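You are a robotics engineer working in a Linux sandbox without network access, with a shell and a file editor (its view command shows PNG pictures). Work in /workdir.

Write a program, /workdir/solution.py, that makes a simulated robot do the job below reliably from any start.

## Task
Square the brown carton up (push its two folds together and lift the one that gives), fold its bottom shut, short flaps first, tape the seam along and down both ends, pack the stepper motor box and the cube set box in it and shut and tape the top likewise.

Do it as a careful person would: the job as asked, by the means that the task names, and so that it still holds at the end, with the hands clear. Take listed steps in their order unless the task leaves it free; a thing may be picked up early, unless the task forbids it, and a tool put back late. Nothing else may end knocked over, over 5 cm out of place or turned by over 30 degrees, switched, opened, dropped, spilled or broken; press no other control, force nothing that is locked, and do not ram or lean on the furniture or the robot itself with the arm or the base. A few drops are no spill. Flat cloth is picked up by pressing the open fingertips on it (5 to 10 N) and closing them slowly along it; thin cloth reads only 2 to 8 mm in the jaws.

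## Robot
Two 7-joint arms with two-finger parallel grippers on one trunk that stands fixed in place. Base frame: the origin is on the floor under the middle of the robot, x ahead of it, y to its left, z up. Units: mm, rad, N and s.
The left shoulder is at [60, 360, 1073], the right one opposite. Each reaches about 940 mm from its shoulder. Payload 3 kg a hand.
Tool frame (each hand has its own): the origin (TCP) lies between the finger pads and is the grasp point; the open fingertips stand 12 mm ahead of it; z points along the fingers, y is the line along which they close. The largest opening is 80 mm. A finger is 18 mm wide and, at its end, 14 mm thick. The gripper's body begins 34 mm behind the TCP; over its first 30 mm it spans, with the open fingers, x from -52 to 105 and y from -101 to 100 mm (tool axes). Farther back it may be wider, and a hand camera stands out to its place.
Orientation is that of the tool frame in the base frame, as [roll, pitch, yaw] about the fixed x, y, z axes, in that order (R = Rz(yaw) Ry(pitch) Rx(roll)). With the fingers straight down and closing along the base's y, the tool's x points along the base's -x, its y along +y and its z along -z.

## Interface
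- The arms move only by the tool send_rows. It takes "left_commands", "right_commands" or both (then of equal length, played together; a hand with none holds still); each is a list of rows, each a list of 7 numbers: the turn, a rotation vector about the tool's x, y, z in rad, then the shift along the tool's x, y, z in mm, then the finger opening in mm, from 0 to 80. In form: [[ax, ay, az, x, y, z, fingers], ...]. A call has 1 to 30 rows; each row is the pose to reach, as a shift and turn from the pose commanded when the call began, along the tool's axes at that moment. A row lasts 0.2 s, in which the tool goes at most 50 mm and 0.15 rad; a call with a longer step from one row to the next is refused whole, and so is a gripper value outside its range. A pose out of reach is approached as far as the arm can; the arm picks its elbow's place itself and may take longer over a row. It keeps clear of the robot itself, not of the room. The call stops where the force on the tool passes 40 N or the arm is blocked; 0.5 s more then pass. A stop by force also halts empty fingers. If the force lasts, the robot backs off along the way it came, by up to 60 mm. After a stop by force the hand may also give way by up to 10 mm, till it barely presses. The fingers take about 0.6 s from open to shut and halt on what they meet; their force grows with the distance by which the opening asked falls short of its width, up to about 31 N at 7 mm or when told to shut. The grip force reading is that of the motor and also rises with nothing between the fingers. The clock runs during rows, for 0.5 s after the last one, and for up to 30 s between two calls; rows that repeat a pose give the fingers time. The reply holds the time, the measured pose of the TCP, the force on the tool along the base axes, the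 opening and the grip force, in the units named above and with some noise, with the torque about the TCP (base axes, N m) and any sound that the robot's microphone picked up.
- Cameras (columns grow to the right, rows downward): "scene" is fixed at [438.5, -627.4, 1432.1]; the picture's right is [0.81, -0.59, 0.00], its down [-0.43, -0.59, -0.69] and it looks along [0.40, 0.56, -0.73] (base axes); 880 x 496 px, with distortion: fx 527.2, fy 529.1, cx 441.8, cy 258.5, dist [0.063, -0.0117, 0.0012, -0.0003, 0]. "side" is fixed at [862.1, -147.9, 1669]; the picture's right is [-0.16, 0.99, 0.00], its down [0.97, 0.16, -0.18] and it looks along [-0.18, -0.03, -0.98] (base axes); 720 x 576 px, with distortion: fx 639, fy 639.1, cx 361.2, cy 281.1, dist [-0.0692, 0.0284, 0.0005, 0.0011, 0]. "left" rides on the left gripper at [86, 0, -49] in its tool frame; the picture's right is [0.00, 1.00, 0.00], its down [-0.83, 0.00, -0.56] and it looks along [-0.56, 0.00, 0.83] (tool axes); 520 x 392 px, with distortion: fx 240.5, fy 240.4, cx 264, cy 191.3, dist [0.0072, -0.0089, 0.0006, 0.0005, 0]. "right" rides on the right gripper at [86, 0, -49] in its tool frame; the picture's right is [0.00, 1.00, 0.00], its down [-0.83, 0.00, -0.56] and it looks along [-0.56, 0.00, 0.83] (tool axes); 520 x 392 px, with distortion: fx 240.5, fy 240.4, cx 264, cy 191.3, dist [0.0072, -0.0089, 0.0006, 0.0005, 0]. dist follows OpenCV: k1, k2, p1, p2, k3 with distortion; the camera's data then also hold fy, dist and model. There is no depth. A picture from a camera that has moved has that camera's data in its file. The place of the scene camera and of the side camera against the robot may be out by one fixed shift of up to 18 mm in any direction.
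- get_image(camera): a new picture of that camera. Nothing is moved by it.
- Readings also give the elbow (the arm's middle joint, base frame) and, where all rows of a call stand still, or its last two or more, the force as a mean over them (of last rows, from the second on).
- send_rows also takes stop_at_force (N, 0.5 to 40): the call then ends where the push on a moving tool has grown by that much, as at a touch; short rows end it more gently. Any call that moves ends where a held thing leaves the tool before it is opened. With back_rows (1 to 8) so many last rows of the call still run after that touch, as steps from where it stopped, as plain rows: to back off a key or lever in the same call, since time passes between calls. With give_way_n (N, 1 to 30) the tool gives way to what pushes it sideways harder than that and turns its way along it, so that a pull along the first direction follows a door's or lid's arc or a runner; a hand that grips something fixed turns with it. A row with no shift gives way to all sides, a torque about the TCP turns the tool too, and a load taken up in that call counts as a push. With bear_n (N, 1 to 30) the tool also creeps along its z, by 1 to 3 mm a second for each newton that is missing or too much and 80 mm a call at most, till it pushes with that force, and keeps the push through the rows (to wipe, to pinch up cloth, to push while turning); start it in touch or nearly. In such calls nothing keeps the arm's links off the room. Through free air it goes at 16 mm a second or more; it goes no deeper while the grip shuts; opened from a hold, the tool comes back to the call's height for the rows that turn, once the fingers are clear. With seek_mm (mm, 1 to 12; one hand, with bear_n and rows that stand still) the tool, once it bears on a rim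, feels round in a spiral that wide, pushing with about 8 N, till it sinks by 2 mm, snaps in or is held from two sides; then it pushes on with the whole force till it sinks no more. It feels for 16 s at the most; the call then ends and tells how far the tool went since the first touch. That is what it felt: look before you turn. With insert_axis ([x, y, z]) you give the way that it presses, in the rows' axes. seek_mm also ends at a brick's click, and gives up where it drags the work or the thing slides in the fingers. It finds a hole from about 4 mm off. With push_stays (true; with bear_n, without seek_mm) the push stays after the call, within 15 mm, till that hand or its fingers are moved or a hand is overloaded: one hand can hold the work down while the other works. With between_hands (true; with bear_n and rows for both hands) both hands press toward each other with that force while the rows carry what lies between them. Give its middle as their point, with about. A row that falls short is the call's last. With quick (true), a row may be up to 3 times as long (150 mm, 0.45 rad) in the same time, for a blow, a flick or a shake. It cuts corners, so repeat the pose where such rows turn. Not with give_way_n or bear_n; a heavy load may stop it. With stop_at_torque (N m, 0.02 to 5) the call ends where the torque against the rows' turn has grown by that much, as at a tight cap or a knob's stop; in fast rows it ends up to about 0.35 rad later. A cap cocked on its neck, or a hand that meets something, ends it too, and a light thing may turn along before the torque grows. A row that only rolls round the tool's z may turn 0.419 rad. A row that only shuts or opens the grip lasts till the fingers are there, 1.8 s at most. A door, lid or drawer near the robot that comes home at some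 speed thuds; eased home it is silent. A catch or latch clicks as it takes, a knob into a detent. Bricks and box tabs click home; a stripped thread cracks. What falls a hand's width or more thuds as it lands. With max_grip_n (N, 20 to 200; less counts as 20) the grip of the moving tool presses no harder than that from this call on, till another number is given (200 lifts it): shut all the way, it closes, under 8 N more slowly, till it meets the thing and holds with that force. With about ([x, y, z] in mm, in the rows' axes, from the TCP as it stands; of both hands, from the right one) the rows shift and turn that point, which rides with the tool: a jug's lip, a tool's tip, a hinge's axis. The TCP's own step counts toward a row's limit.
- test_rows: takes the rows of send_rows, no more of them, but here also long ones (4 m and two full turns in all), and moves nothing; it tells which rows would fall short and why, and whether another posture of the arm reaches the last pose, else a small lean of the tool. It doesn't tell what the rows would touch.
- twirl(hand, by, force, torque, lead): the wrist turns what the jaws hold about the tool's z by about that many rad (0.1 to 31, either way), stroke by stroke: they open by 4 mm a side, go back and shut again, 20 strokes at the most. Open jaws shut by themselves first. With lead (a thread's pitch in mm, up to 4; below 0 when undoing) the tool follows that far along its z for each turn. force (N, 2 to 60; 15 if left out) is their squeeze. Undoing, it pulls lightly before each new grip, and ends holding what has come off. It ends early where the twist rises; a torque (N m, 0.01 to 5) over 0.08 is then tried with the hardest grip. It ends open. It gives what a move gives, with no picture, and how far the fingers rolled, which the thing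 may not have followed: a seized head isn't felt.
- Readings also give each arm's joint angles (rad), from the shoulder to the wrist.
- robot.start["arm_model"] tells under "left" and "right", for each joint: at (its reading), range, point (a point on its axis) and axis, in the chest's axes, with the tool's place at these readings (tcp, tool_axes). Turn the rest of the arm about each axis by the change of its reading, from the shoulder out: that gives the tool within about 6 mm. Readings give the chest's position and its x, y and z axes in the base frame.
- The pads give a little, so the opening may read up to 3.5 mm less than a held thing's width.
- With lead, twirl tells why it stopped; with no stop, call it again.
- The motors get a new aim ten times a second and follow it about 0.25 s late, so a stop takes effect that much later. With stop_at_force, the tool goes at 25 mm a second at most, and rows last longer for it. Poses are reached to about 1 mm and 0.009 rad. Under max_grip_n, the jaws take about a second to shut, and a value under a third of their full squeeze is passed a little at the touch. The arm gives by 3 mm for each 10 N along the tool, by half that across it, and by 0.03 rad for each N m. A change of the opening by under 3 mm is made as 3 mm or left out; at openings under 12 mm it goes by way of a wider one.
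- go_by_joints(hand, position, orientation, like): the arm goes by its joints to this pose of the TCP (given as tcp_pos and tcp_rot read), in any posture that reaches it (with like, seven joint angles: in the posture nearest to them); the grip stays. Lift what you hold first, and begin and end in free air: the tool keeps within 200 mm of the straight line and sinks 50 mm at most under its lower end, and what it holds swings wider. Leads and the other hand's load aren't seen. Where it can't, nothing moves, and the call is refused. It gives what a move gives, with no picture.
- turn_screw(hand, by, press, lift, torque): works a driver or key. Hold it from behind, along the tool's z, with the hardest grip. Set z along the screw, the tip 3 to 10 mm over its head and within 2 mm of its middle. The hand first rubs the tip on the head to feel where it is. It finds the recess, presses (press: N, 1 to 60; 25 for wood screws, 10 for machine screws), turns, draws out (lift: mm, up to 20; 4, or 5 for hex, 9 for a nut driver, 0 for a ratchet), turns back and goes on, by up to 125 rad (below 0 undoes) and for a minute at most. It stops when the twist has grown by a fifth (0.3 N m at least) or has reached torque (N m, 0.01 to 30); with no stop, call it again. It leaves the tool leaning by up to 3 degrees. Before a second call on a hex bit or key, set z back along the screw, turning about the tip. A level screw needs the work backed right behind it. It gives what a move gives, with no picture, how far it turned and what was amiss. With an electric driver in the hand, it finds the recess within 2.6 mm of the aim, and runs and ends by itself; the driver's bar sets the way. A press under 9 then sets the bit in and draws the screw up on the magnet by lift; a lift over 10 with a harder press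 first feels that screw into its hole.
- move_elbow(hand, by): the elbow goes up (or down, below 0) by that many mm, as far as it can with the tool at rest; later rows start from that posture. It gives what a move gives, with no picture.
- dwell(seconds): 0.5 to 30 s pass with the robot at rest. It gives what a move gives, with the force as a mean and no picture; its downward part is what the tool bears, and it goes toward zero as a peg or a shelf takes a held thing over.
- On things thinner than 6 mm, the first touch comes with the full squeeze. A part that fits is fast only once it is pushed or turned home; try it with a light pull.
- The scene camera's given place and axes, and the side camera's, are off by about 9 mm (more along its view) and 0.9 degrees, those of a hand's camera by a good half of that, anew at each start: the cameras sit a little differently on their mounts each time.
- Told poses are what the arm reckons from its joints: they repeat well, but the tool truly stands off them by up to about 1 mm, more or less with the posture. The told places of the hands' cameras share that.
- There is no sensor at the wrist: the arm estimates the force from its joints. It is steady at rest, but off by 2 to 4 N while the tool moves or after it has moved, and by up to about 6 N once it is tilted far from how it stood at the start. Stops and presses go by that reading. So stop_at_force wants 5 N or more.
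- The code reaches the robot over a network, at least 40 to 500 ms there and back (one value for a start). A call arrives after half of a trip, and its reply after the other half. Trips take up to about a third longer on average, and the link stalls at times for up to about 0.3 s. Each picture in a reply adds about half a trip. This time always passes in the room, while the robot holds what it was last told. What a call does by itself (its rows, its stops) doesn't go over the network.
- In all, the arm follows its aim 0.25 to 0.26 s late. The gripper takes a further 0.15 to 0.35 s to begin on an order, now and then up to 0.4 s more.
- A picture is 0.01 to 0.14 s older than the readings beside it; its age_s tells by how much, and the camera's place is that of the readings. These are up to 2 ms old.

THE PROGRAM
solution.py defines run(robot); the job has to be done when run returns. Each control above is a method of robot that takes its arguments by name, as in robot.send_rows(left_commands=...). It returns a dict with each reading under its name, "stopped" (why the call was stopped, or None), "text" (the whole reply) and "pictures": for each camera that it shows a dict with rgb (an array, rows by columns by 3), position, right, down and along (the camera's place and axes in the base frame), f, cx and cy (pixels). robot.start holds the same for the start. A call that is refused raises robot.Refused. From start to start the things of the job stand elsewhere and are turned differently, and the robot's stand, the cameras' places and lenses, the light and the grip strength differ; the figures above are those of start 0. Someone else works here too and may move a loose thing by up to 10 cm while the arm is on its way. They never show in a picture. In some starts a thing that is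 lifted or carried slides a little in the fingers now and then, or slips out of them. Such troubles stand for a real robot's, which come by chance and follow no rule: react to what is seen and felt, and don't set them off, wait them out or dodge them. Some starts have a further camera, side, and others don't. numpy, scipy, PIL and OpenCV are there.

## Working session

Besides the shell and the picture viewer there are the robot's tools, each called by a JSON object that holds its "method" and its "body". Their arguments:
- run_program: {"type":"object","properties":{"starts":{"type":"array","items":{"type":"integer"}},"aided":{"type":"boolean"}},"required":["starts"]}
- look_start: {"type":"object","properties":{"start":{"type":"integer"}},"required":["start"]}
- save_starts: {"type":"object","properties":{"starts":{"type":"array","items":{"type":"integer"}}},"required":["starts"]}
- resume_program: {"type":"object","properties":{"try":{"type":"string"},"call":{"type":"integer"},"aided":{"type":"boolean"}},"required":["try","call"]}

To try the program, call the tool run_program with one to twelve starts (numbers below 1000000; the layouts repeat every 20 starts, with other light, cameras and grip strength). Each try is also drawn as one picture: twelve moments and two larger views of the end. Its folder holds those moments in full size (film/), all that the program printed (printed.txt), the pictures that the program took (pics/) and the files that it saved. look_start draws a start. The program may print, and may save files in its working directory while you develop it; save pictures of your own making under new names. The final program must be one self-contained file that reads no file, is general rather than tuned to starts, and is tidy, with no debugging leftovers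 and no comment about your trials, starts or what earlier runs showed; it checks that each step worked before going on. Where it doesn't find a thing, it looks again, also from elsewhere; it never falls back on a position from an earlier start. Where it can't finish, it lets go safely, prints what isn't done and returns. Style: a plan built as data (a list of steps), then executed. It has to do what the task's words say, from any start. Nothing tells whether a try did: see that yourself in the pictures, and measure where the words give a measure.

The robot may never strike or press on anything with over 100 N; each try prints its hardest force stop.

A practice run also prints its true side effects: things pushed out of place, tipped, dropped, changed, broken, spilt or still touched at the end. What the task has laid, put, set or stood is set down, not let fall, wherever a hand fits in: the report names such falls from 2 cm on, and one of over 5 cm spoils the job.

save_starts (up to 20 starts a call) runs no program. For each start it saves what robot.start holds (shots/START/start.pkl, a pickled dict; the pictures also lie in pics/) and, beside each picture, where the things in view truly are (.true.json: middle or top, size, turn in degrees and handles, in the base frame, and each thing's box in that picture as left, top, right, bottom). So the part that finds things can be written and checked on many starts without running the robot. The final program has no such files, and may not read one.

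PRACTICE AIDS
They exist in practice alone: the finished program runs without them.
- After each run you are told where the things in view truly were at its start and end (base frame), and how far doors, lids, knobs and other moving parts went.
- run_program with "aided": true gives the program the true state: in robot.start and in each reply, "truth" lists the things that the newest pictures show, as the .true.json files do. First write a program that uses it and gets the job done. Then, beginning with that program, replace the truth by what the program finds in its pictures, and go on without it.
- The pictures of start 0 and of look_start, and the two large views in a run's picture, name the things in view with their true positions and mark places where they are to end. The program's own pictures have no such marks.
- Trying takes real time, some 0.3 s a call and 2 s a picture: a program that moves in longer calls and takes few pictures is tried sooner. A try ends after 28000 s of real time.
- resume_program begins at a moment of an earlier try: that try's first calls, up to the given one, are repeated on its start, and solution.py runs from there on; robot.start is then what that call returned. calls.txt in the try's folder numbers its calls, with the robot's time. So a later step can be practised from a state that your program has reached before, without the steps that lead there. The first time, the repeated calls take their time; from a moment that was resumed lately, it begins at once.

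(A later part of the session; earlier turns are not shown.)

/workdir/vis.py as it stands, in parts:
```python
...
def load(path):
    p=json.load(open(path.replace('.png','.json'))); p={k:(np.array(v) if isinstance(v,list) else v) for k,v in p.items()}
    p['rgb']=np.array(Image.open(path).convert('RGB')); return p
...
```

{"method": "run_program", "body": {"starts": [15], "aided": true}}

```text
start 15: the program ran to its end; ended at 91 s after 44 calls; force stops 3, the hardest at 48 N; side effects: kit carton left bottom is still touched; kit carton right bottom is still touched; kit carton back bottom is still touched; kit carton front bottom is still touched; picture: runs/011_start15/film.png
truly, at the start (base frame, mm): brown carton middle [693.0, -51.0, 742.0], turned -97.0 degrees; stepper motor box middle [727.0, 267.0, 765.0], turned -92.0 degrees; brown carton inside top [653.0, -46.0, 813.0], turned -97.0 degrees; cube set box middle [880.0, 78.0, 755.0], turned 52.0 degrees; brown carton back bottom flap middle [595.0, -180.0, 751.0], turned to 0.0 degrees (shut 90.0, open 0.0); brown carton back wall middle [675.0, -190.0, 751.0], turned to 178.0 degrees (shut 90.0, open 0.0); brown carton right wall middle [672.0, -220.0, 744.0], turned to 2.0 degrees (shut 90.0, open 0.0); brown carton back top flap middle [756.0, -200.0, 751.0], turned to 0.0 degrees (shut 90.0, open 0.0); brown carton front bottom flap middle [612.0, -41.0, 742.0], turned to 0.0 degrees (shut 90.0, open 0.0); brown carton right top flap middle [749.0, -229.0, 744.0], turned to -0.0 degrees (shut 90.0, open 0.0); brown carton left bottom flap middle [619.0, -12.0, 748.0], turned to 0.0 degrees (shut 90.0, open 0.0); brown carton left wall middle [696.0, -21.0, 748.0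], turned to 2.0 degrees (shut 90.0, open 0.0); brown carton front top flap middle [773.0, -61.0, 742.0], turned to 0.0 degrees (shut 90.0, open 0.0); brown carton left top flap middle [773.0, -31.0, 748.0], turned to 0.0 degrees (shut 90.0, open 0.0)
truly, at the end (base frame, mm): brown carton middle [596.0, -41.0, 856.0], turned -88.0 degrees; stepper motor box middle [727.0, 267.0, 765.0], turned -92.0 degrees; brown carton inside top [668.0, -38.0, 896.0], turned -88.0 degrees; cube set box middle [880.0, 78.0, 755.0], turned 52.0 degrees; brown carton right bottom flap middle [673.0, -125.0, 925.0], turned to 41.3 degrees (shut 90.0, open 0.0); brown carton left bottom flap middle [662.0, 32.0, 925.0], turned to 41.9 degrees (shut 90.0, open 0.0); brown carton right wall middle [671.0, -148.0, 856.0], turned to 83.4 degrees (shut 90.0, open 0.0); brown carton left wall middle [664.0, 55.0, 856.0], turned to 83.4 degrees (shut 90.0, open 0.0); brown carton front bottom flap middle [594.0, -41.0, 938.0], turned to -2.5 degrees (shut 90.0, open 0.0); brown carton back bottom flap middle [741.0, -52.0, 938.0], turned to -2.4 degrees (shut 90.0, open 0.0); brown carton back wall middle [739.0, -52.0, 856.0], turned to 96.6 degrees (shut 90.0, open 0.0); brown carton right top flap middle [671.0, -148.0, 779.0], turned to 0.0 degrees (shut 90.0, open 0.0); brown carton left top flap middle [664.0, 55.0, 779.0], turned to 0.0 degrees (shut 90.0, open 0.0); brown carton front top flap middle [596.0, -41.0, 775.0], turned to 0.5 degrees (shut 90.0, open 0.0); brown carton back top flap middle [738.0, -52.0, 775.0], turned to 1.3 degrees (shut 90.0, open 0.0); carton leaflet middle [1095.0, -169.0, 873.0], turned -91.0 degrees
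truly, parts that move: brown carton back bottom flap turns from 90 (shut) to 0 (open) degrees: 0 at the start, -4.2 to 0.1 on the way, -2.4 at the end; brown carton back wall turns from 90 (shut) to 0 (open) degrees: 178 at the start, 45 to 178 on the way, 96.6 at the end; brown carton right wall turns from 90 (shut) to 0 (open) degrees: 2 at the start, 2 to 135 on the way, 83.4 at the end; brown carton back top flap turns from 90 (shut) to 0 (open) degrees: 0 at the start, -0.8 to 1.9 on the way, 1.3 at the end; brown carton front bottom flap turns from 90 (shut) to 0 (open) degrees: 0 at the start, -4.2 to 0.1 on the way, -2.5 at the end; brown carton right top flap turns from 90 (shut) to 0 (open) degrees: -0 at the start, -0 to -0 on the way, 0 at the end; brown carton left bottom flap turns from 90 (shut) to 0 (open) degrees: 0 at the start, 0 to 42.1 on the way, 41.9 at the end; brown carton left wall turns from 90 (shut) to 0 (open) degrees: 2 at the start, 2 to 135 on the way, 83.4 at the end
flap', 'centre': [730.0, -58.0, 938.0], 'handles': [[730.0, -90.0, 965.0]], 'moves': 'turns', 'axis': [0.0, -1.0, 0.0], 'pivot': [730.0, -58.0, 902.0], 'now': 0.0, 'shut_open': [90.0, 0.0]}, 'brown carton right bottom flap': {'name': 'brown carton right bottom flap', 'centre': [659.0, -148.0, 934.0], 'handles': [[637.0, -144.0, 961.0]], 'moves': 'turns', 'axis': [-0.99, 0.16, 0.0], 'pivot': [659.0, -148.0, 898.0], 'now': -0.0, 'shut_open': [90.0, 0.0]}, 'brown carton left bottom flap': {'name': 'brown carton left bottom flap', 'centre': [659.0, 56.0, 934.0], 'handles': [[681.0, 52.0, 961.0]], 'moves': 'turns', 'axis': [0.99, -0.17, 0.0], 'pivot': [659.0, 56.0, 898.0], 'now': 0.0, 'shut_open': [90.0, 0.0]}, 'brown carton front bottom flap': {'name': 'brown carton front bottom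 flap', 'centre': [588.0, -35.0, 938.0], 'handles': [[588.0, -2.0, 965.0]], 'moves': 'turns', 'axis': [0.0, 1.0, 0.0], 'pivot': [588.0, -35.0, 902.0], 'now': 0.1, 'shut_open': [90.0, 0.0]}}
[29] (-30, 55, 35) l F[2.6 0.5 -2.4] o0.0 e[0.1 0.1 0.0] r F[0.4 1.2 -0.8] o0.0 e[0.5 0.0 -0.3]
    [588.0, -35.0, 856.0] y-90.0 t90 rbf=0 lbf=0 rw=80 lw=80 kbf=0 fbf=0 bw=99 rtf=0 ltf=0 ktf=0 ftf=1
stopped: stopped in row 14 (right hand): the force on the tool passed its limit at 46 N (the readings are from after the stop); the commanded pose is now the measured one
[32] (90, 30, 50) l F[-0.6 6.1 3.0] o0.0 e[0.0 0.0 0.0] r F[-1.0 -4.6 4.9] o9.8 e[0.0 0.0 0.0]
    [594.0, -38.0, 856.0] y-89.0 t90 rbf=42 lbf=42 rw=81 lw=81 kbf=-4 fbf=-4 bw=98 rtf=0 ltf=0 ktf=1 ftf=0
[35] (-10, 45, 35) l F[2.5 0.1 -2.4] o0.0 e[-0.6 -2.4 -1.6] r F[-0.9 -0.1 0.6] o0.0 e[-0.4 2.0 -2.4]
    [588.0, -37.0, 856.0] y-89.0 t90 lbf=20 rbf=20 lw=81 rw=81 fbf=-1 kbf=-1 bw=98 ltf=0 rtf=0 ftf=1 ktf=0
stopped: stopped in row 12 (right hand): the force on the tool passed its limit at 46 N (the readings are from after the stop); the commanded pose is now the measured one
[38] (130, 24, 58) l F[0.3 5.4 -0.7] o0.0 e[0.0 0.0 0.0] r F[-2.0 -4.2 3.5] o0.0 e[0.0 0.0 0.0]
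    [594.0, -41.0, 856.0] y-88.0 t90 rbf=42 lbf=41 rw=82 lw=82 fbf=-2 kbf=-2 bw=97 rtf=0 ltf=0 ktf=1 ftf=0
stopped: stopped in row 4 (right hand): the force on the tool passed its limit at 48 N (the readings are from after the stop); the commanded pose is now the measured one
[42] (20, 42, 35) l F[1.0 2.7 -0.2] o0.0 e[0.0 0.0 0.0] r F[0.5 -4.2 2.8] o0.4 e[0.0 0.0 0.0]
    [596.0, -41.0, 856.0] y-88.0 t90 rbf=41 lbf=41 rw=83 lw=83 fbf=-2 kbf=-2 bw=96 rtf=0 ltf=0 ftf=0 ktf=1
```

```bash
cd /workdir; ls; ls runs exp src
```

```text
exp
loc.py
mk.sh
mont.py
pics
runs
shots
solution.py
src
start0
tmp
vis.py
exp:
e1.py
e10.py
e2.py
e3.py
e4.py
e5.py
e6.py
e7.py
e8.py
e9.py
gun.py
sq.py
up.py

runs:
002_start4
003_start15
004_start15
005_start15
006_start15
007_start15
008_start15
009_start15
010_start15
011_start15

src:
base0.py
kin.py
```

```bash
cd /workdir; cat src/base0.py exp/sq.py exp/up.py exp/gun.py exp/e10.py; cat runs/011_start15/calls.txt
```

```text
import time
import numpy as np
import cv2
from scipy.spatial.transform import Rotation as Rot, Slerp

X, Y, Z = np.eye(3)
def unit(v):
    v = np.asarray(v, float); return v / np.linalg.norm(v)
def pose(p, R=np.eye(3)):
    T = np.eye(4); T[:3, :3] = R; T[:3, 3] = p; return T
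def rot(axis, deg):
    return Rot.from_rotvec(unit(axis) * np.radians(deg)).as_matrix()
def axes(z, x=None, y=None):
    z = unit(z)
    if x is not None:
        y = unit(np.cross(z, x))
    x = unit(np.cross(y, z))
    return np.column_stack([x, np.cross(z, x), z])
def inv(T): return np.linalg.inv(T)
def about(point, axis, deg):
    R = rot(axis, deg); return pose(np.asarray(point) - R @ point, R)
def blend(A, B, s):
    r = Rot.from_matrix(A[:3, :3].T @ B[:3, :3]).as_rotvec()
    return pose(A[:3, 3] + s * (B[:3, 3] - A[:3, 3]), A[:3, :3] @ Rot.from_rotvec(r * s).as_matrix())
def gap(A, B):
    return np.linalg.norm(A[:3, 3] - B[:3, 3]), Rot.from_matrix(A[:3, :3].T @ B[:3, :3]).magnitude()
DOWN = axes(-Z, x=-X)
HANDS = ('left', 'right')

class Bot:
    def __init__(s, robot):
        s.r = robot; s.last = robot.start; s.n = 0
        s.cmd = {h: s.at(h) for h in HANDS}
        s.grip = {h: float(np.clip(s.last[h + '_opening'], 0, 80)) for h in HANDS}
        s.truth = {}
        s.note(s.last)
    def note(s, rep):
        for t in rep.get('truth', []) or []:
            s.truth[t['name']] = t
    def at(s, h):
        return pose(s.last[h + '_tcp_pos'], Rot.from_euler('xyz', s.last[h + '_tcp_rot']).as_matrix())
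    def force(s, h): return np.array(s.last[h + '_contact_force'])
    def q(s, h): return np.array(s.last[h + '_joint angles'])
    def show(s, tag=''):
        r = s.last
        print(f"[{s.n}] {tag}", *[f"{h[0]} F{r[h + '_contact_force']} o{r[h + '_opening']} e{np.round(s.at(h)[:3, 3] - s.cmd[h][:3, 3], 1).tolist()}".replace(', ', ' ') for h in HANDS])
    def rows(s, paths, grips=None, **kw):
        n = max(len(p) for p in paths.values())
        for a in range(0, n, 30):
            args = {}; ends = {}
            for h, p in paths.items():
                seg = [p[min(i, len(p) - 1)] for i in range(a, min(a + 30, n))]
                Ti = inv(s.cmd[h]); rows = []
                for i, T in enumerate(seg):
                    D = Ti @ T
                    g = (grips or {}).get(h, s.grip[h])
                    if np.ndim(g): g = g[min(a + i, len(g) - 1)]
                    rows.append([*map(float, Rot.from_matrix(D[:3, :3]).as_rotvec()), *map(float, D[:3, 3]), float(g)])
                args[h + '_commands'] = rows; ends[h] = seg[-1]; s.grip[h] = rows[-1][-1]
            rep = s.r.send_rows(**args, **kw); s.n += 1
            s.last = rep; s.note(rep)
            if rep['stopped']:
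                for h in paths: s.cmd[h] = s.at(h)
                print('stopped:', rep['stopped'])
                return False
            s.cmd.update(ends)
            for h in paths:
                d, a = gap(s.at(h), s.cmd[h])
                if (d > 4 or a > 0.03) and np.linalg.norm(s.force(h)) < 8 or kw.get('bear_n') or kw.get('give_way_n'):
                    if not kw: print('short', h, round(d, 1), round(a, 3), rep['text'][:200].replace('\n', '|'))
                    s.cmd[h] = s.at(h)
        return True
    def move(s, step=40, turn=0.13, grips=None, hold=0, **kw):
        goals = {h: kw.pop(h) for h in HANDS if h in kw}
        goals = {h: (g if isinstance(g, list) else [g]) for h, g in goals.items()}
        m = max(len(g) for g in goals.values())
        cur = {h: s.cmd[h] for h in goals}; paths = {h: [] for h in goals}
        for k in range(m):
            tg = {h: g[min(k, len(g) - 1)] for h, g in goals.items()}
            n = max(1, *[int(np.ceil(max(gap(cur[h], tg[h])[0] / step, gap(cur[h], tg[h])[1] / turn))) for h in goals])
            for h in goals:
                paths[h] += [blend(cur[h], tg[h], (i + 1) / n) for i in range(n)]
            cur = tg
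        for h in goals: paths[h] += [paths[h][-1]] * hold
        return s.rows(paths, grips, **kw)
    def jaws(s, n=4, **g):
        kw = {k: g.pop(k) for k in list(g) if k not in HANDS}
        return s.rows({h: [s.cmd[h]] * n for h in g}, g, **kw)
    def joints(s, h, T, like=None):
        kw = {} if like is None else {'like': [float(v) for v in like]}
        s.last = s.r.go_by_joints(hand=h, position=[float(v) for v in T[:3, 3]], orientation=[float(v) for v in Rot.from_matrix(T[:3, :3]).as_euler('xyz')], **kw); s.n += 1
        s.cmd[h] = T if not s.last['stopped'] else s.at(h)
    def state(s, *cams):
        s.truth = {}
        for c in cams or ('side',): s.pic(c)
        out = []
        for n, t in s.truth.items():
            if 'now' in t: out.append(''.join(w[0] for w in n.split()[2:]).replace('bbf','kbf').replace('btf','ktf') + '=%d' % t['now'])
            elif n == 'brown carton': out.insert(0, f"{t['centre']} y{t['yaw']} t{t['tilt']}")
        print('   ', *out)
    def pic(s, cam):
        rep = s.r.get_image(camera=cam); s.n += 1; s.note(rep)
        return rep['pictures'][cam]
def look_pose(eye, target, up):
    """Tool pose that puts the hand camera at eye looking at target."""
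    Rc = np.column_stack([[0, 1, 0], [-0.8262, 0, -0.5634], [-0.5634, 0, 0.8262]])
    a = unit(np.subtract(target, eye)); r = unit(np.cross(a, up)); d = np.cross(a, r)
    R = np.column_stack([r, d, a]) @ Rc.T
    return pose(np.asarray(eye) - R @ [86, 0, -49], R)

def tipat(p, R, tip):
    return pose(np.asarray(p) - R @ np.asarray(tip, float), R)
def up(T, d):
    return pose(T[:3, 3] + d * Z, T[:3, :3])
def shift(T, v):
    return pose(T[:3, 3] + np.asarray(v, float), T[:3, :3])
def yawv(deg):
    return rot(Z, deg) @ X
def lean(out, deg):
    return axes(-Z * np.cos(np.radians(deg)) - out * np.sin(np.radians(deg)), x=out)
TIP = [-9, 0, 12]
def ang(b, cam='right'):
    b.truth={}; b.pic(cam); t=b.truth
    w=t.get('brown carton right wall',t.get('brown carton left wall',{}))
    return w.get('now'), t['brown carton']['tilt'] if 'brown carton' in t else None
def sq(b, c, yaw):
    xc = yawv(yaw); A = c - 100 * xc; B = c + 100 * xc; C = B + 140 * xc
    def d(a): return xc * np.cos(np.radians(a)) + Z * np.sin(np.radians(a))
    RL, RR = lean(-xc, 0), lean(xc, 0)
    L0 = tipat(A - 12 * xc + .7 * Z, RL, TIP); R0 = tipat(C + 12 * xc + .7 * Z, RR, TIP)
    b.move(left=up(L0, 100), right=up(R0, 100), grips={'left': 50, 'right': 50})
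    b.move(left=[up(L0,10),L0], right=[up(R0,10),R0], step=20)
    def both(ta, tc, p, ll=0, lr=0, h=0):
        a = B - 200 * d(-ta); cc = B + 140 * d(tc); e = unit(cc - a)
        return tipat(a + p * e + (.7 + h) * Z + (18*np.sin(np.radians(ll)) if ta < 3 else 0)*Z, lean(-xc, ll), TIP), tipat(cc - p * e + (.7 + h) * Z, lean(xc, lr), TIP)
    def go(*ks, quiet=False, **kw):
        ps=[both(*k) for k in ks]
        b.move(left=[p[0] for p in ps], right=[p[1] for p in ps], hold=2, **kw)
        if not quiet: print(ks[-1], ang(b), b.force('left'), b.force('right'))
    go((0,0,14), (4,0,14), step=3, quiet=True); go((10,0,10), (18,0,5), step=4)
    return both, go, xc, A, B
def square(b, c, yaw, wait=0):
    both, go, xc, A, B = sq(b, np.array([*c, 740.]), yaw)
    go((18,12,3,0,0,2),(20,25,2,5,0,2),(24,36,1,10,0,3),(28,47,0,15,0,3),(32,58,0,20,0,3),(35,70,0,25,5,3),(38,82,0,30,8,3),(40,93,0,36,10,3), step=8)
    if wait: b.r.dwell(seconds=wait); b.n += 1
    go((38,82,0,30,8,3),(33,67,0,28,5,1),(20,70,0,26,5,0),(8,76,0,24,5,0),(0,78,0,22,5,0), step=8)
    b.move(left=[shift(b.cmd['left'],-20*xc+3*Z), shift(b.cmd['left'],-30*xc+200*Z)], right=[shift(b.cmd['right'],40*xc),shift(b.cmd['right'],50*xc+80*Z)], step=20); b.state('right','scene')
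def stand(b, goal, gyaw):
    t = b.truth['brown carton']; xc = yawv(t['yaw']); yb = np.cross(xc, Z)
    edge = np.array(b.truth['brown carton back wall']['centre']) + 116 * yb
    T = pose(edge - 18 * yb, axes(-yb, x=xc))
    b.move(left=shift(b.cmd['left'],[0,120,0]), right=[shift(pose(T[:3,3], b.cmd['right'][:3,:3]), 120*yb+120*xc+60*Z), shift(T, 70 * yb)], grips={'right': 50}); b.show('pre')
    b.move(right=T, step=20); b.jaws(right=0); b.show('grip')
    g = yawv(gyaw); side = np.cross(Z, g)   # where the back wall goes
    F = pose(np.array([*goal, 740 + 231.5 - 18]) + 70 * side + 18 * g, axes(-Z, x=g))
    b.move(right=[up(T, 30), up(blend(T, F, .5), 90), up(F, 30)], step=30); b.state('scene')
    b.move(right=F, step=10); b.show('down'); b.jaws(right=40); b.move(right=up(F, 70)); b.state('scene', 'right')
ROLLER = np.array([141.5, -50.5, 0])
def gun_grip(gx, pitch):
    """tool pose in the gun frame"""
    return pose([gx, -17, 0], rot(Y, -pitch) @ DOWN)
def gun_at(roller, travel, lam):
    """gun pose: roller centre, travel direction, lean of the handle toward the travel (deg)"""
    x = -(Z * np.cos(np.radians(lam)) + travel * np.sin(np.radians(lam)))
    z = np.cross(Z, travel)
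    R = np.column_stack([x, np.cross(z, x), z])
    return pose(np.asarray(roller) - R @ ROLLER, R)
def run(robot):
    b = Bot(robot)
    square(b, (693, -51), -97, 20)
    stand(b, (660, -40), -90)
    print(b.n, {k:v for k,v in b.truth.items() if 'bottom flap' in k})
    piv = {h: np.array(b.truth[f'brown carton {h} bottom flap']['pivot']) for h in HANDS}
    ax = np.array(b.truth['brown carton left bottom flap']['axis']); n = unit(np.cross(ax, Z)); n *= np.sign(n @ (piv['right'] - piv['left']))
    inw = {'left': n, 'right': -n}
    def P(h, a, r, pitch):
        i = inw[h]; s, c = np.sin(np.radians(a)), np.cos(np.radians(a))
        p = piv[h] + r * (i * s + Z * c) + 3.2 * (-i * c + Z * s)
        return tipat(p, axes(i * np.cos(np.radians(pitch)) - Z * np.sin(np.radians(pitch)), x=Z), [-9, 0, 12])
    def go(*ks, **kw):
        b.move(**{h: [P(h, *k) for k in ks] for h in HANDS}, hold=2, **kw); b.show(str(ks[-1])); b.state('left', 'right')
    b.move(right=shift(b.cmd['right'], [0,-150,0]))
    for h in HANDS: b.joints(h, shift(P(h, -30, 55, 35), [0,0,70]))
    b.jaws(left=0, right=0)
    go((-30, 55, 35)); go((0, 45, 35), (30, 42, 35), (60, 36, 40), (90, 30, 50), step=8); go((60,36,40),(20,42,35),(-10,45,35), step=8)
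    go((30, 42, 35), (60, 36, 40), (90, 30, 50), (110, 26, 55), (130, 24, 58), step=6); b.pic('scene'); go((90,30,50),(60,36,40),(20,42,35), step=8)
1 3.5 s send_rows
2 5.3 s send_rows
3 9.1 s send_rows
4 12.6 s send_rows
5 12.7 s get_image
6 19.3 s send_rows
7 20.6 s send_rows
8 20.7 s get_image
9 41.3 s dwell
10 47.3 s send_rows
11 47.3 s get_image
12 50.3 s send_rows
13 50.4 s get_image
14 50.4 s get_image
15 55.2 s send_rows
16 56.6 s send_rows
17 58.7 s send_rows
18 62.5 s send_rows
19 62.5 s get_image
20 63.7 s send_rows
21 65.7 s send_rows
22 66.6 s send_rows
23 66.7 s get_image
24 66.8 s get_image
25 68.2 s send_rows
26 72.5 s go_by_joints
27 76.0 s go_by_joints
28 78.0 s send_rows
29 79.4 s send_rows
30 79.4 s get_image
31 79.5 s get_image
32 82.8 s send_rows
33 82.9 s get_image
34 82.9 s get_image
35 85.7 s send_rows
36 85.9 s get_image
37 86.0 s get_image
38 89.0 s send_rows
39 89.0 s get_image
40 89.1 s get_image
41 89.2 s get_image
42 90.6 s send_rows
43 90.6 s get_image
44 90.7 s get_image
```

```bash
cd /workdir; ls runs/011_start15 runs/011_start15/pics runs/011_start15/film | grep -v json | tr '\n' ' '; cat runs/011_start15/printed.txt | cut -c1-260 | tail -40; cat mont.py
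```

```text
runs/011_start15: calls.txt film film.png pics printed.txt solution.py  runs/011_start15/film: 00_0s.png 01_5s.png 02_19s.png 03_41s.png 04_47s.png 05_57s.png 06_62s.png 07_67s.png 08_73s.png 09_78s.png 10_89s.png 11_91s.png  runs/011_start15/pics: 000_left.png 000_right.png 000_scene.png 000_side.png 007_right.png 011_right.png 016_right.png 018_right.png 019_scene.png 026_scene.png 030_scene.png 031_right.png 039_left.png 040_right.png 042_left.png 043_right.png 046_left.png 047_right.png 049_left.png 050_right.png 051_scene.png 053_left.png 054_right.png (18, 0, 5) (19.6, 18) [ 1.7 11.2 -0.1] [ -3.8 -12.9  -1. ]
(40, 93, 0, 36, 10, 3) (135.0, 41) [0.7 7.  1.5] [ 0.8 -8.1 -2.6]
(0, 78, 0, 22, 5, 0) (81.6, 1) [ 2.9  6.  -2. ] [-2.7 -7.9  6. ]
    [691.0, -57.0, 742.0] y-97.0 t0 lw=76 rw=76 bw=103 ltf=0 lbf=0 rtf=0 rbf=0 ktf=0 kbf=0 ftf=0 fbf=0
[15] pre l F[-0.8 1.1 -2.1] o49.9 e[0.2 0.2 -0.4] r F[-0.6 3.2 -0.9] o49.9 e[-0.2 0.5 0.0]
[17] grip l F[-0.8 0.6 -2.2] o49.9 e[0.1 0.0 -0.2] r F[0.6 1.5 -2.2] o3.1 e[-0.0 -0.3 -0.2]
    [591.0, -35.0, 880.0] y-90.0 t87 kbf=-1 bw=99 rbf=0 lbf=0 fbf=0 rw=80 lw=80 ktf=0 rtf=0 ltf=0 ftf=1
[20] down l F[0.2 -0.3 -1.1] o49.9 e[-0.2 0.0 0.1] r F[-0.5 -0.6 0.8] o3.1 e[0.3 -0.6 0.5]
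    [588.0, -35.0, 856.0] y-90.0 t90 kbf=0 rbf=0 lbf=0 bw=99 fbf=0 lw=80 rw=80 ltf=0 ktf=0 rtf=0 ftf=1
24 {'brown carton back bottom flap': {'name': 'brown carton back bottom flap', 'centre': [730.0, -58.0, 938.0], 'handles': [[730.0, -90.0, 965.0]], 'moves': 'turns', 'axis': [0.0, -1.0, 0.0], 'pivot': [730.0, -58.0, 902.0], 'now': 0.0, 'shut_open': [90.0, 0.0]
[29] (-30, 55, 35) l F[2.6 0.5 -2.4] o0.0 e[0.1 0.1 0.0] r F[0.4 1.2 -0.8] o0.0 e[0.5 0.0 -0.3]
    [588.0, -35.0, 856.0] y-90.0 t90 rbf=0 lbf=0 rw=80 lw=80 kbf=0 fbf=0 bw=99 rtf=0 ltf=0 ktf=0 ftf=1
stopped: stopped in row 14 (right hand): the force on the tool passed its limit at 46 N (the readings are from after the stop); the commanded pose is now the measured one
[32] (90, 30, 50) l F[-0.6 6.1 3.0] o0.0 e[0.0 0.0 0.0] r F[-1.0 -4.6 4.9] o9.8 e[0.0 0.0 0.0]
    [594.0, -38.0, 856.0] y-89.0 t90 rbf=42 lbf=42 rw=81 lw=81 kbf=-4 fbf=-4 bw=98 rtf=0 ltf=0 ktf=1 ftf=0
[35] (-10, 45, 35) l F[2.5 0.1 -2.4] o0.0 e[-0.6 -2.4 -1.6] r F[-0.9 -0.1 0.6] o0.0 e[-0.4 2.0 -2.4]
    [588.0, -37.0, 856.0] y-89.0 t90 lbf=20 rbf=20 lw=81 rw=81 fbf=-1 kbf=-1 bw=98 ltf=0 rtf=0 ftf=1 ktf=0
stopped: stopped in row 12 (right hand): the force on the tool passed its limit at 46 N (the readings are from after the stop); the commanded pose is now the measured one
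[38] (130, 24, 58) l F[0.3 5.4 -0.7] o0.0 e[0.0 0.0 0.0] r F[-2.0 -4.2 3.5] o0.0 e[0.0 0.0 0.0]
    [594.0, -41.0, 856.0] y-88.0 t90 rbf=42 lbf=41 rw=82 lw=82 fbf=-2 kbf=-2 bw=97 rtf=0 ltf=0 ktf=1 ftf=0
stopped: stopped in row 4 (right hand): the force on the tool passed its limit at 48 N (the readings are from after the stop); the commanded pose is now the measured one
[42] (20, 42, 35) l F[1.0 2.7 -0.2] o0.0 e[0.0 0.0 0.0] r F[0.5 -4.2 2.8] o0.4 e[0.0 0.0 0.0]
    [596.0, -41.0, 856.0] y-88.0 t90 rbf=41 lbf=41 rw=83 lw=83 fbf=-2 kbf=-2 bw=96 rtf=0 ltf=0 ftf=0 ktf=1
import sys,glob,os
from PIL import Image, ImageDraw
# usage: mont.py out cols scale files...
out,cols,sc=sys.argv[1],int(sys.argv[2]),float(sys.argv[3]); fs=sys.argv[4:]
ims=[]
for f in fs:
    crop=None
    if ':' in f: f,c=f.split(':'); crop=tuple(map(int,c.split(',')))
    im=Image.open(f).convert('RGB')
    if crop: im=im.crop(crop)
    im=im.resize((int(im.width*sc),int(im.height*sc)),Image.LANCZOS); ImageDraw.Draw(im).text((3,3),os.path.basename(f),fill=(255,255,0)); ims.append(im)
w=max(i.width for i in ims);h=max(i.height for i in ims)
W=Image.new('RGB',(w*cols,h*((len(ims)+cols-1)//cols)))
for k,i in enumerate(ims): W.paste(i,((k%cols)*w,(k//cols)*h))
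W.save(out)
```

```bash
cd /workdir; R=runs/011_start15; python mont.py tmp/m.png 3 1.0 $R/pics/039_left.png $R/pics/042_left.png $R/pics/043_right.png $R/pics/051_scene.png:200,60,720,452 $R/film/10_89s.png $R/pics/049_left.png; python -c "
from PIL import Image; print(Image.open('$R/film/10_89s.png').size)"
```

```text
(640, 400)
```

View /workdir/tmp/m.png

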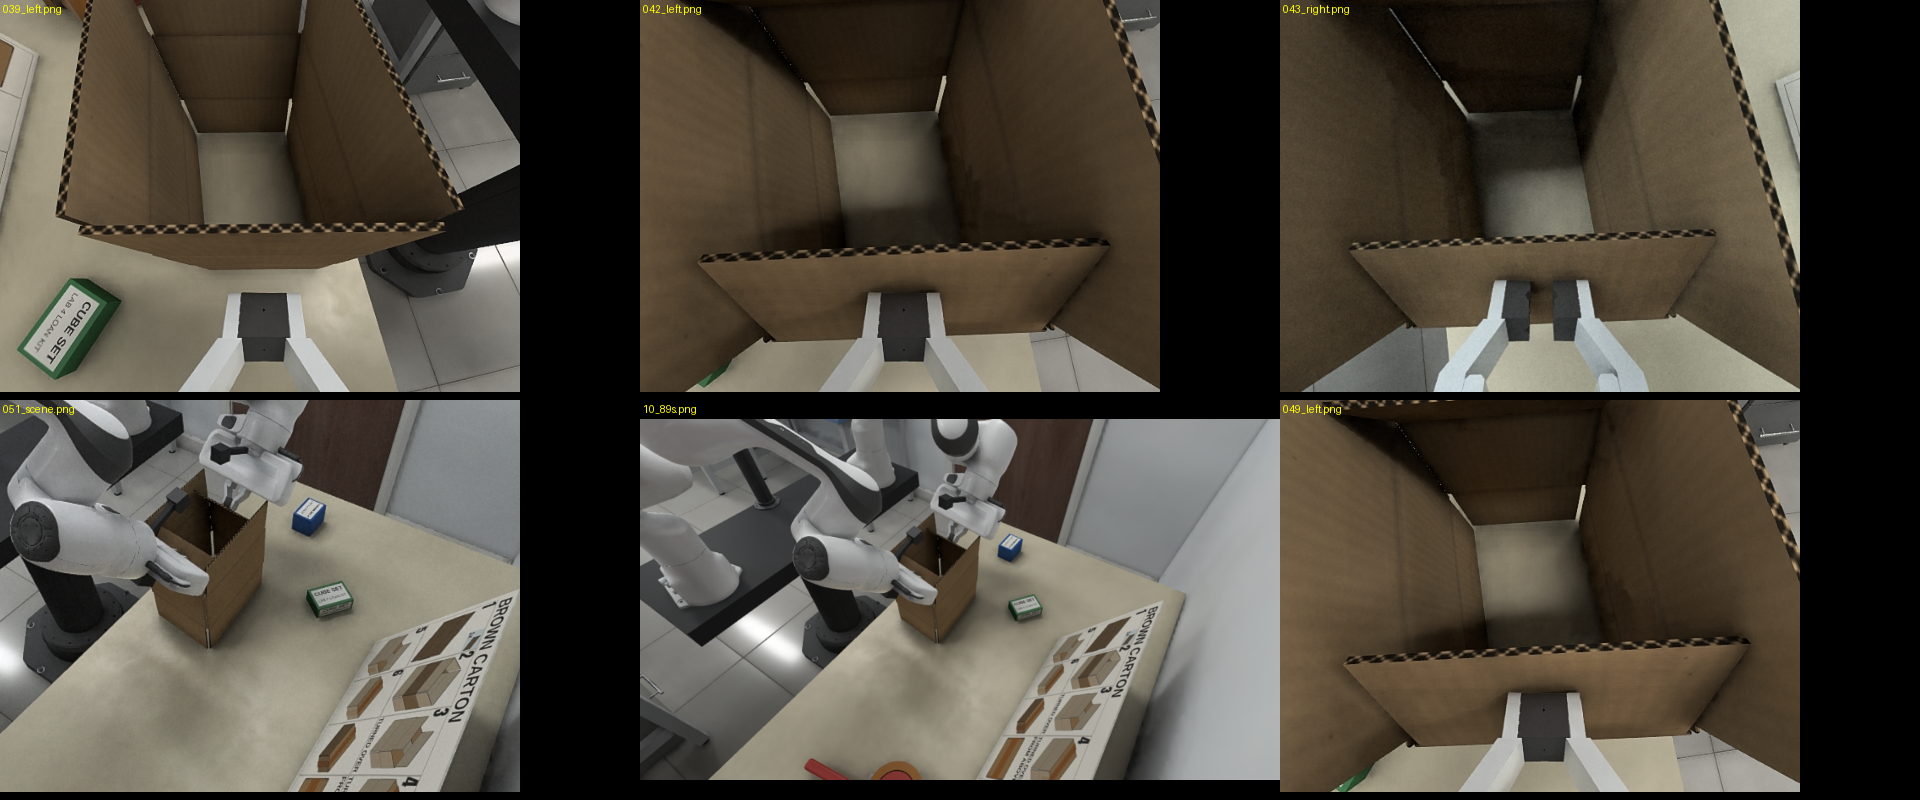

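```bash
cd /workdir; ls tmp pics | head -80; cat vis.py; cat loc.py; cat src/kin.py
```

```text
pics:

tmp:
m.png
m0.png
m1.png
m2.png
m3.png
m4.png
side.png
z.png
z2.png
import json, numpy as np, cv2
from PIL import Image
def load(path):
    p=json.load(open(path.replace('.png','.json'))); p={k:(np.array(v) if isinstance(v,list) else v) for k,v in p.items()}
    p['rgb']=np.array(Image.open(path).convert('RGB')); return p
def project(p,P):
    P=np.asarray(P,float); d=P-p['position']
    z=d@p['along']; zz=np.where(z>1e-3,z,np.nan); x=d@p['right']/zz; y=d@p['down']/zz
    k1,k2,p1,p2,k3=p['dist']; r2=x*x+y*y; f=1+k1*r2+k2*r2*r2+k3*r2**3
    xd=x*f+2*p1*x*y+p2*(r2+2*x*x); yd=y*f+p1*(r2+2*y*y)+2*p2*x*y
    bad=~(r2<3)
    return np.stack([np.where(bad,-1e4,p['f']*xd+p['cx']),np.where(bad,-1e4,p['fy']*yd+p['cy'])],-1)
def ray(p,uv):
    K=np.array([[p['f'],0,p['cx']],[0,p['fy'],p['cy']],[0,0,1]])
    xy=cv2.undistortPoints(np.array(uv,float).reshape(-1,1,2),K,np.array(p['dist'],float)).reshape(-1,2)
    return xy[:,:1]*p['right']+xy[:,1:]*p['down']+p['along']
def ortho(p,O,ex,ey,xr,yr,res,grid=10):
    xs=np.arange(xr[0],xr[1],res); ys=np.arange(yr[1],yr[0],-res)
    P=np.array(O,float)+xs[None,:,None]*np.array(ex)+ys[:,None,None]*np.array(ey)
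    uv=project(p,P).astype(np.float32)
    im=cv2.remap(p['rgb'],uv[...,0],uv[...,1],cv2.INTER_CUBIC)
    if grid:
        ov=im.copy()
        for x in range(int(np.ceil(xr[0]/grid))*grid,int(xr[1]),grid):
            u=int((x-xr[0])/res); cv2.line(ov,(u,0),(u,im.shape[0]),(0,255,255),1)
        for y in range(int(np.ceil(yr[0]/grid))*grid,int(yr[1]),grid):
            v=int((yr[1]-y)/res); cv2.line(ov,(0,v),(im.shape[1],v),(0,255,255),1)
        im=cv2.addWeighted(im,.75,ov,.25,0)
        for x in range(int(np.ceil(xr[0]/grid/2))*grid*2,int(xr[1]),grid*2): cv2.putText(im,str(x),(int((x-xr[0])/res),12),0,.4,(0,0,255),1)
        for y in range(int(np.ceil(yr[0]/grid/2))*grid*2,int(yr[1]),grid*2): cv2.putText(im,str(y),(0,int((yr[1]-y)/res)),0,.4,(0,0,255),1)
    return im
def save(name,ims,cols=1):
    h=max(i.shape[0] for i in ims); w=max(i.shape[1] for i in ims)
    W=np.zeros((h*((len(ims)+cols-1)//cols),w*cols,3),np.uint8)
    for k,i in enumerate(ims): W[(k//cols)*h:(k//cols)*h+i.shape[0],(k%cols)*w:(k%cols)*w+i.shape[1]]=i
    Image.fromarray(W).save(name)
import pickle
exec(open('/workdir/src/base0.py').read()); exec(open('/workdir/src/kin.py').read())
np.set_printoptions(precision=2,suppress=True,linewidth=160)
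S=pickle.load(open('/workdir/shots/15/start.pkl','rb'))
ARM={h:Arm(S,h) for h in HANDS}
def follow(h,Ts,q=None,pr=True,pull=.3):
    a=ARM[h]; q=a.q0 if q is None else q; cur=a.forward(q)[0]; allok=True
    for T in Ts:
        n=max(1,int(max(gap(cur,T)[0]/30,gap(cur,T)[1]/.1))); ok=True
        for i in range(n):
            q,o=a.solve(blend(cur,T,(i+1)/n),q,pull=pull); ok&=o
        cur=T; P=a.forward(q)[1]; allok&=ok
        if pr: print(h[0],'ok ' if ok else ('via' if o else 'BAD'),T[:3,3].round(),q,'elb',P[3].round(),'wr',P[4].round())
    return q,allok
class Arm:
    """Kinematics of one arm, from the model that the robot gives."""

    def __init__(self, start, hand):
        m = start['arm_model'][hand]
        chest = np.array(start['chest position'])
        self.q0 = np.array(m['at']); self.range = np.array(m['range'])
        self.points = np.array(m['point']) + chest
        self.axes = np.array([unit(a) for a in m['axis']])
        self.tool = pose(np.array(m['tcp']) + chest, Rot.from_matrix(np.array(m['tool_axes']).T).as_matrix())
        self.K = np.array([np.cross(np.eye(3), a) for a in self.axes]); self.K2 = self.K @ self.K

    def forward(self, q):
        d = (q - self.q0)[:, None, None]
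        turns = np.eye(3) + np.sin(d) * self.K + (1 - np.cos(d)) * self.K2
        R, t = np.eye(3), np.zeros(3); P, A = np.empty((7, 3)), np.empty((7, 3))
        for i in range(7):
            P[i], A[i] = R @ self.points[i] + t, R @ self.axes[i]
            R = R @ turns[i]; t = P[i] - R @ self.points[i]
        return pose(t, R) @ self.tool, P, A

    def solve(self, T, q, steps=30, pull=0.0):
        q = np.array(q, float); lo, hi = self.range.T.copy(); lo[3] = 0.8
        for _ in range(steps):
            F, P, A = self.forward(q)
            e = np.r_[(T[:3, 3] - F[:3, 3]) / 300, Rot.from_matrix(T[:3, :3] @ F[:3, :3].T).as_rotvec()]
            if np.abs(e).max() < 1e-3: break
            J = np.vstack([np.cross(A, F[:3, 3] - P).T / 300, A.T])
            free = np.ones(7)
            for _ in range(3):
                Jf = J * free; Ji = Jf.T @ np.linalg.inv(Jf @ Jf.T + 1e-3 * np.eye(6))
                dq = Ji @ e
                if pull: dq += pull * free * ((np.eye(7) - Ji @ Jf) @ (((lo + hi) / 2 - q) / (hi - lo) * 2) ** 3)
                stuck = ((q <= lo + 1e-6) & (dq < 0)) | ((q >= hi - 1e-6) & (dq > 0))
                if not stuck.any(): break
                free[stuck] = 0
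            q = np.clip(q + dq * min(1, 0.3 / (np.abs(dq).max() + 1e-9)), lo, hi)
        return q, np.abs(e).max() < 5e-3
```

```bash
cd /workdir; python - <<'E'
import json,glob
for s in range(20):
    for c in ('left','right','scene','side'):
        f=glob.glob(f'shots/{s}/pics/*_{c}.true.json')
        if not f: continue
        t=json.load(open(f[0])); t=t if isinstance(t,list) else t.get('things',t)
        for x in t:
            if 'leaflet' in x['name']: print(s,c,x.get('box'),x['centre'],x.get('yaw'))
E
python -c "
import json,glob
t=json.load(open(glob.glob('/workdir/shots/15/pics/*_side.true.json')[0]))
for x in t: print(x)
"
```

```text
2 left [283, 153, 536, 398] [772.0, 395.0, 873.0] 1.0
2 right [496, 213, 537, 290] [772.0, 395.0, 873.0] 1.0
2 scene [132, 10, 367, 339] [772.0, 395.0, 873.0] 1.0
2 side [294, -17, 570, 165] [772.0, 395.0, 873.0] 1.0
time_s
things
```

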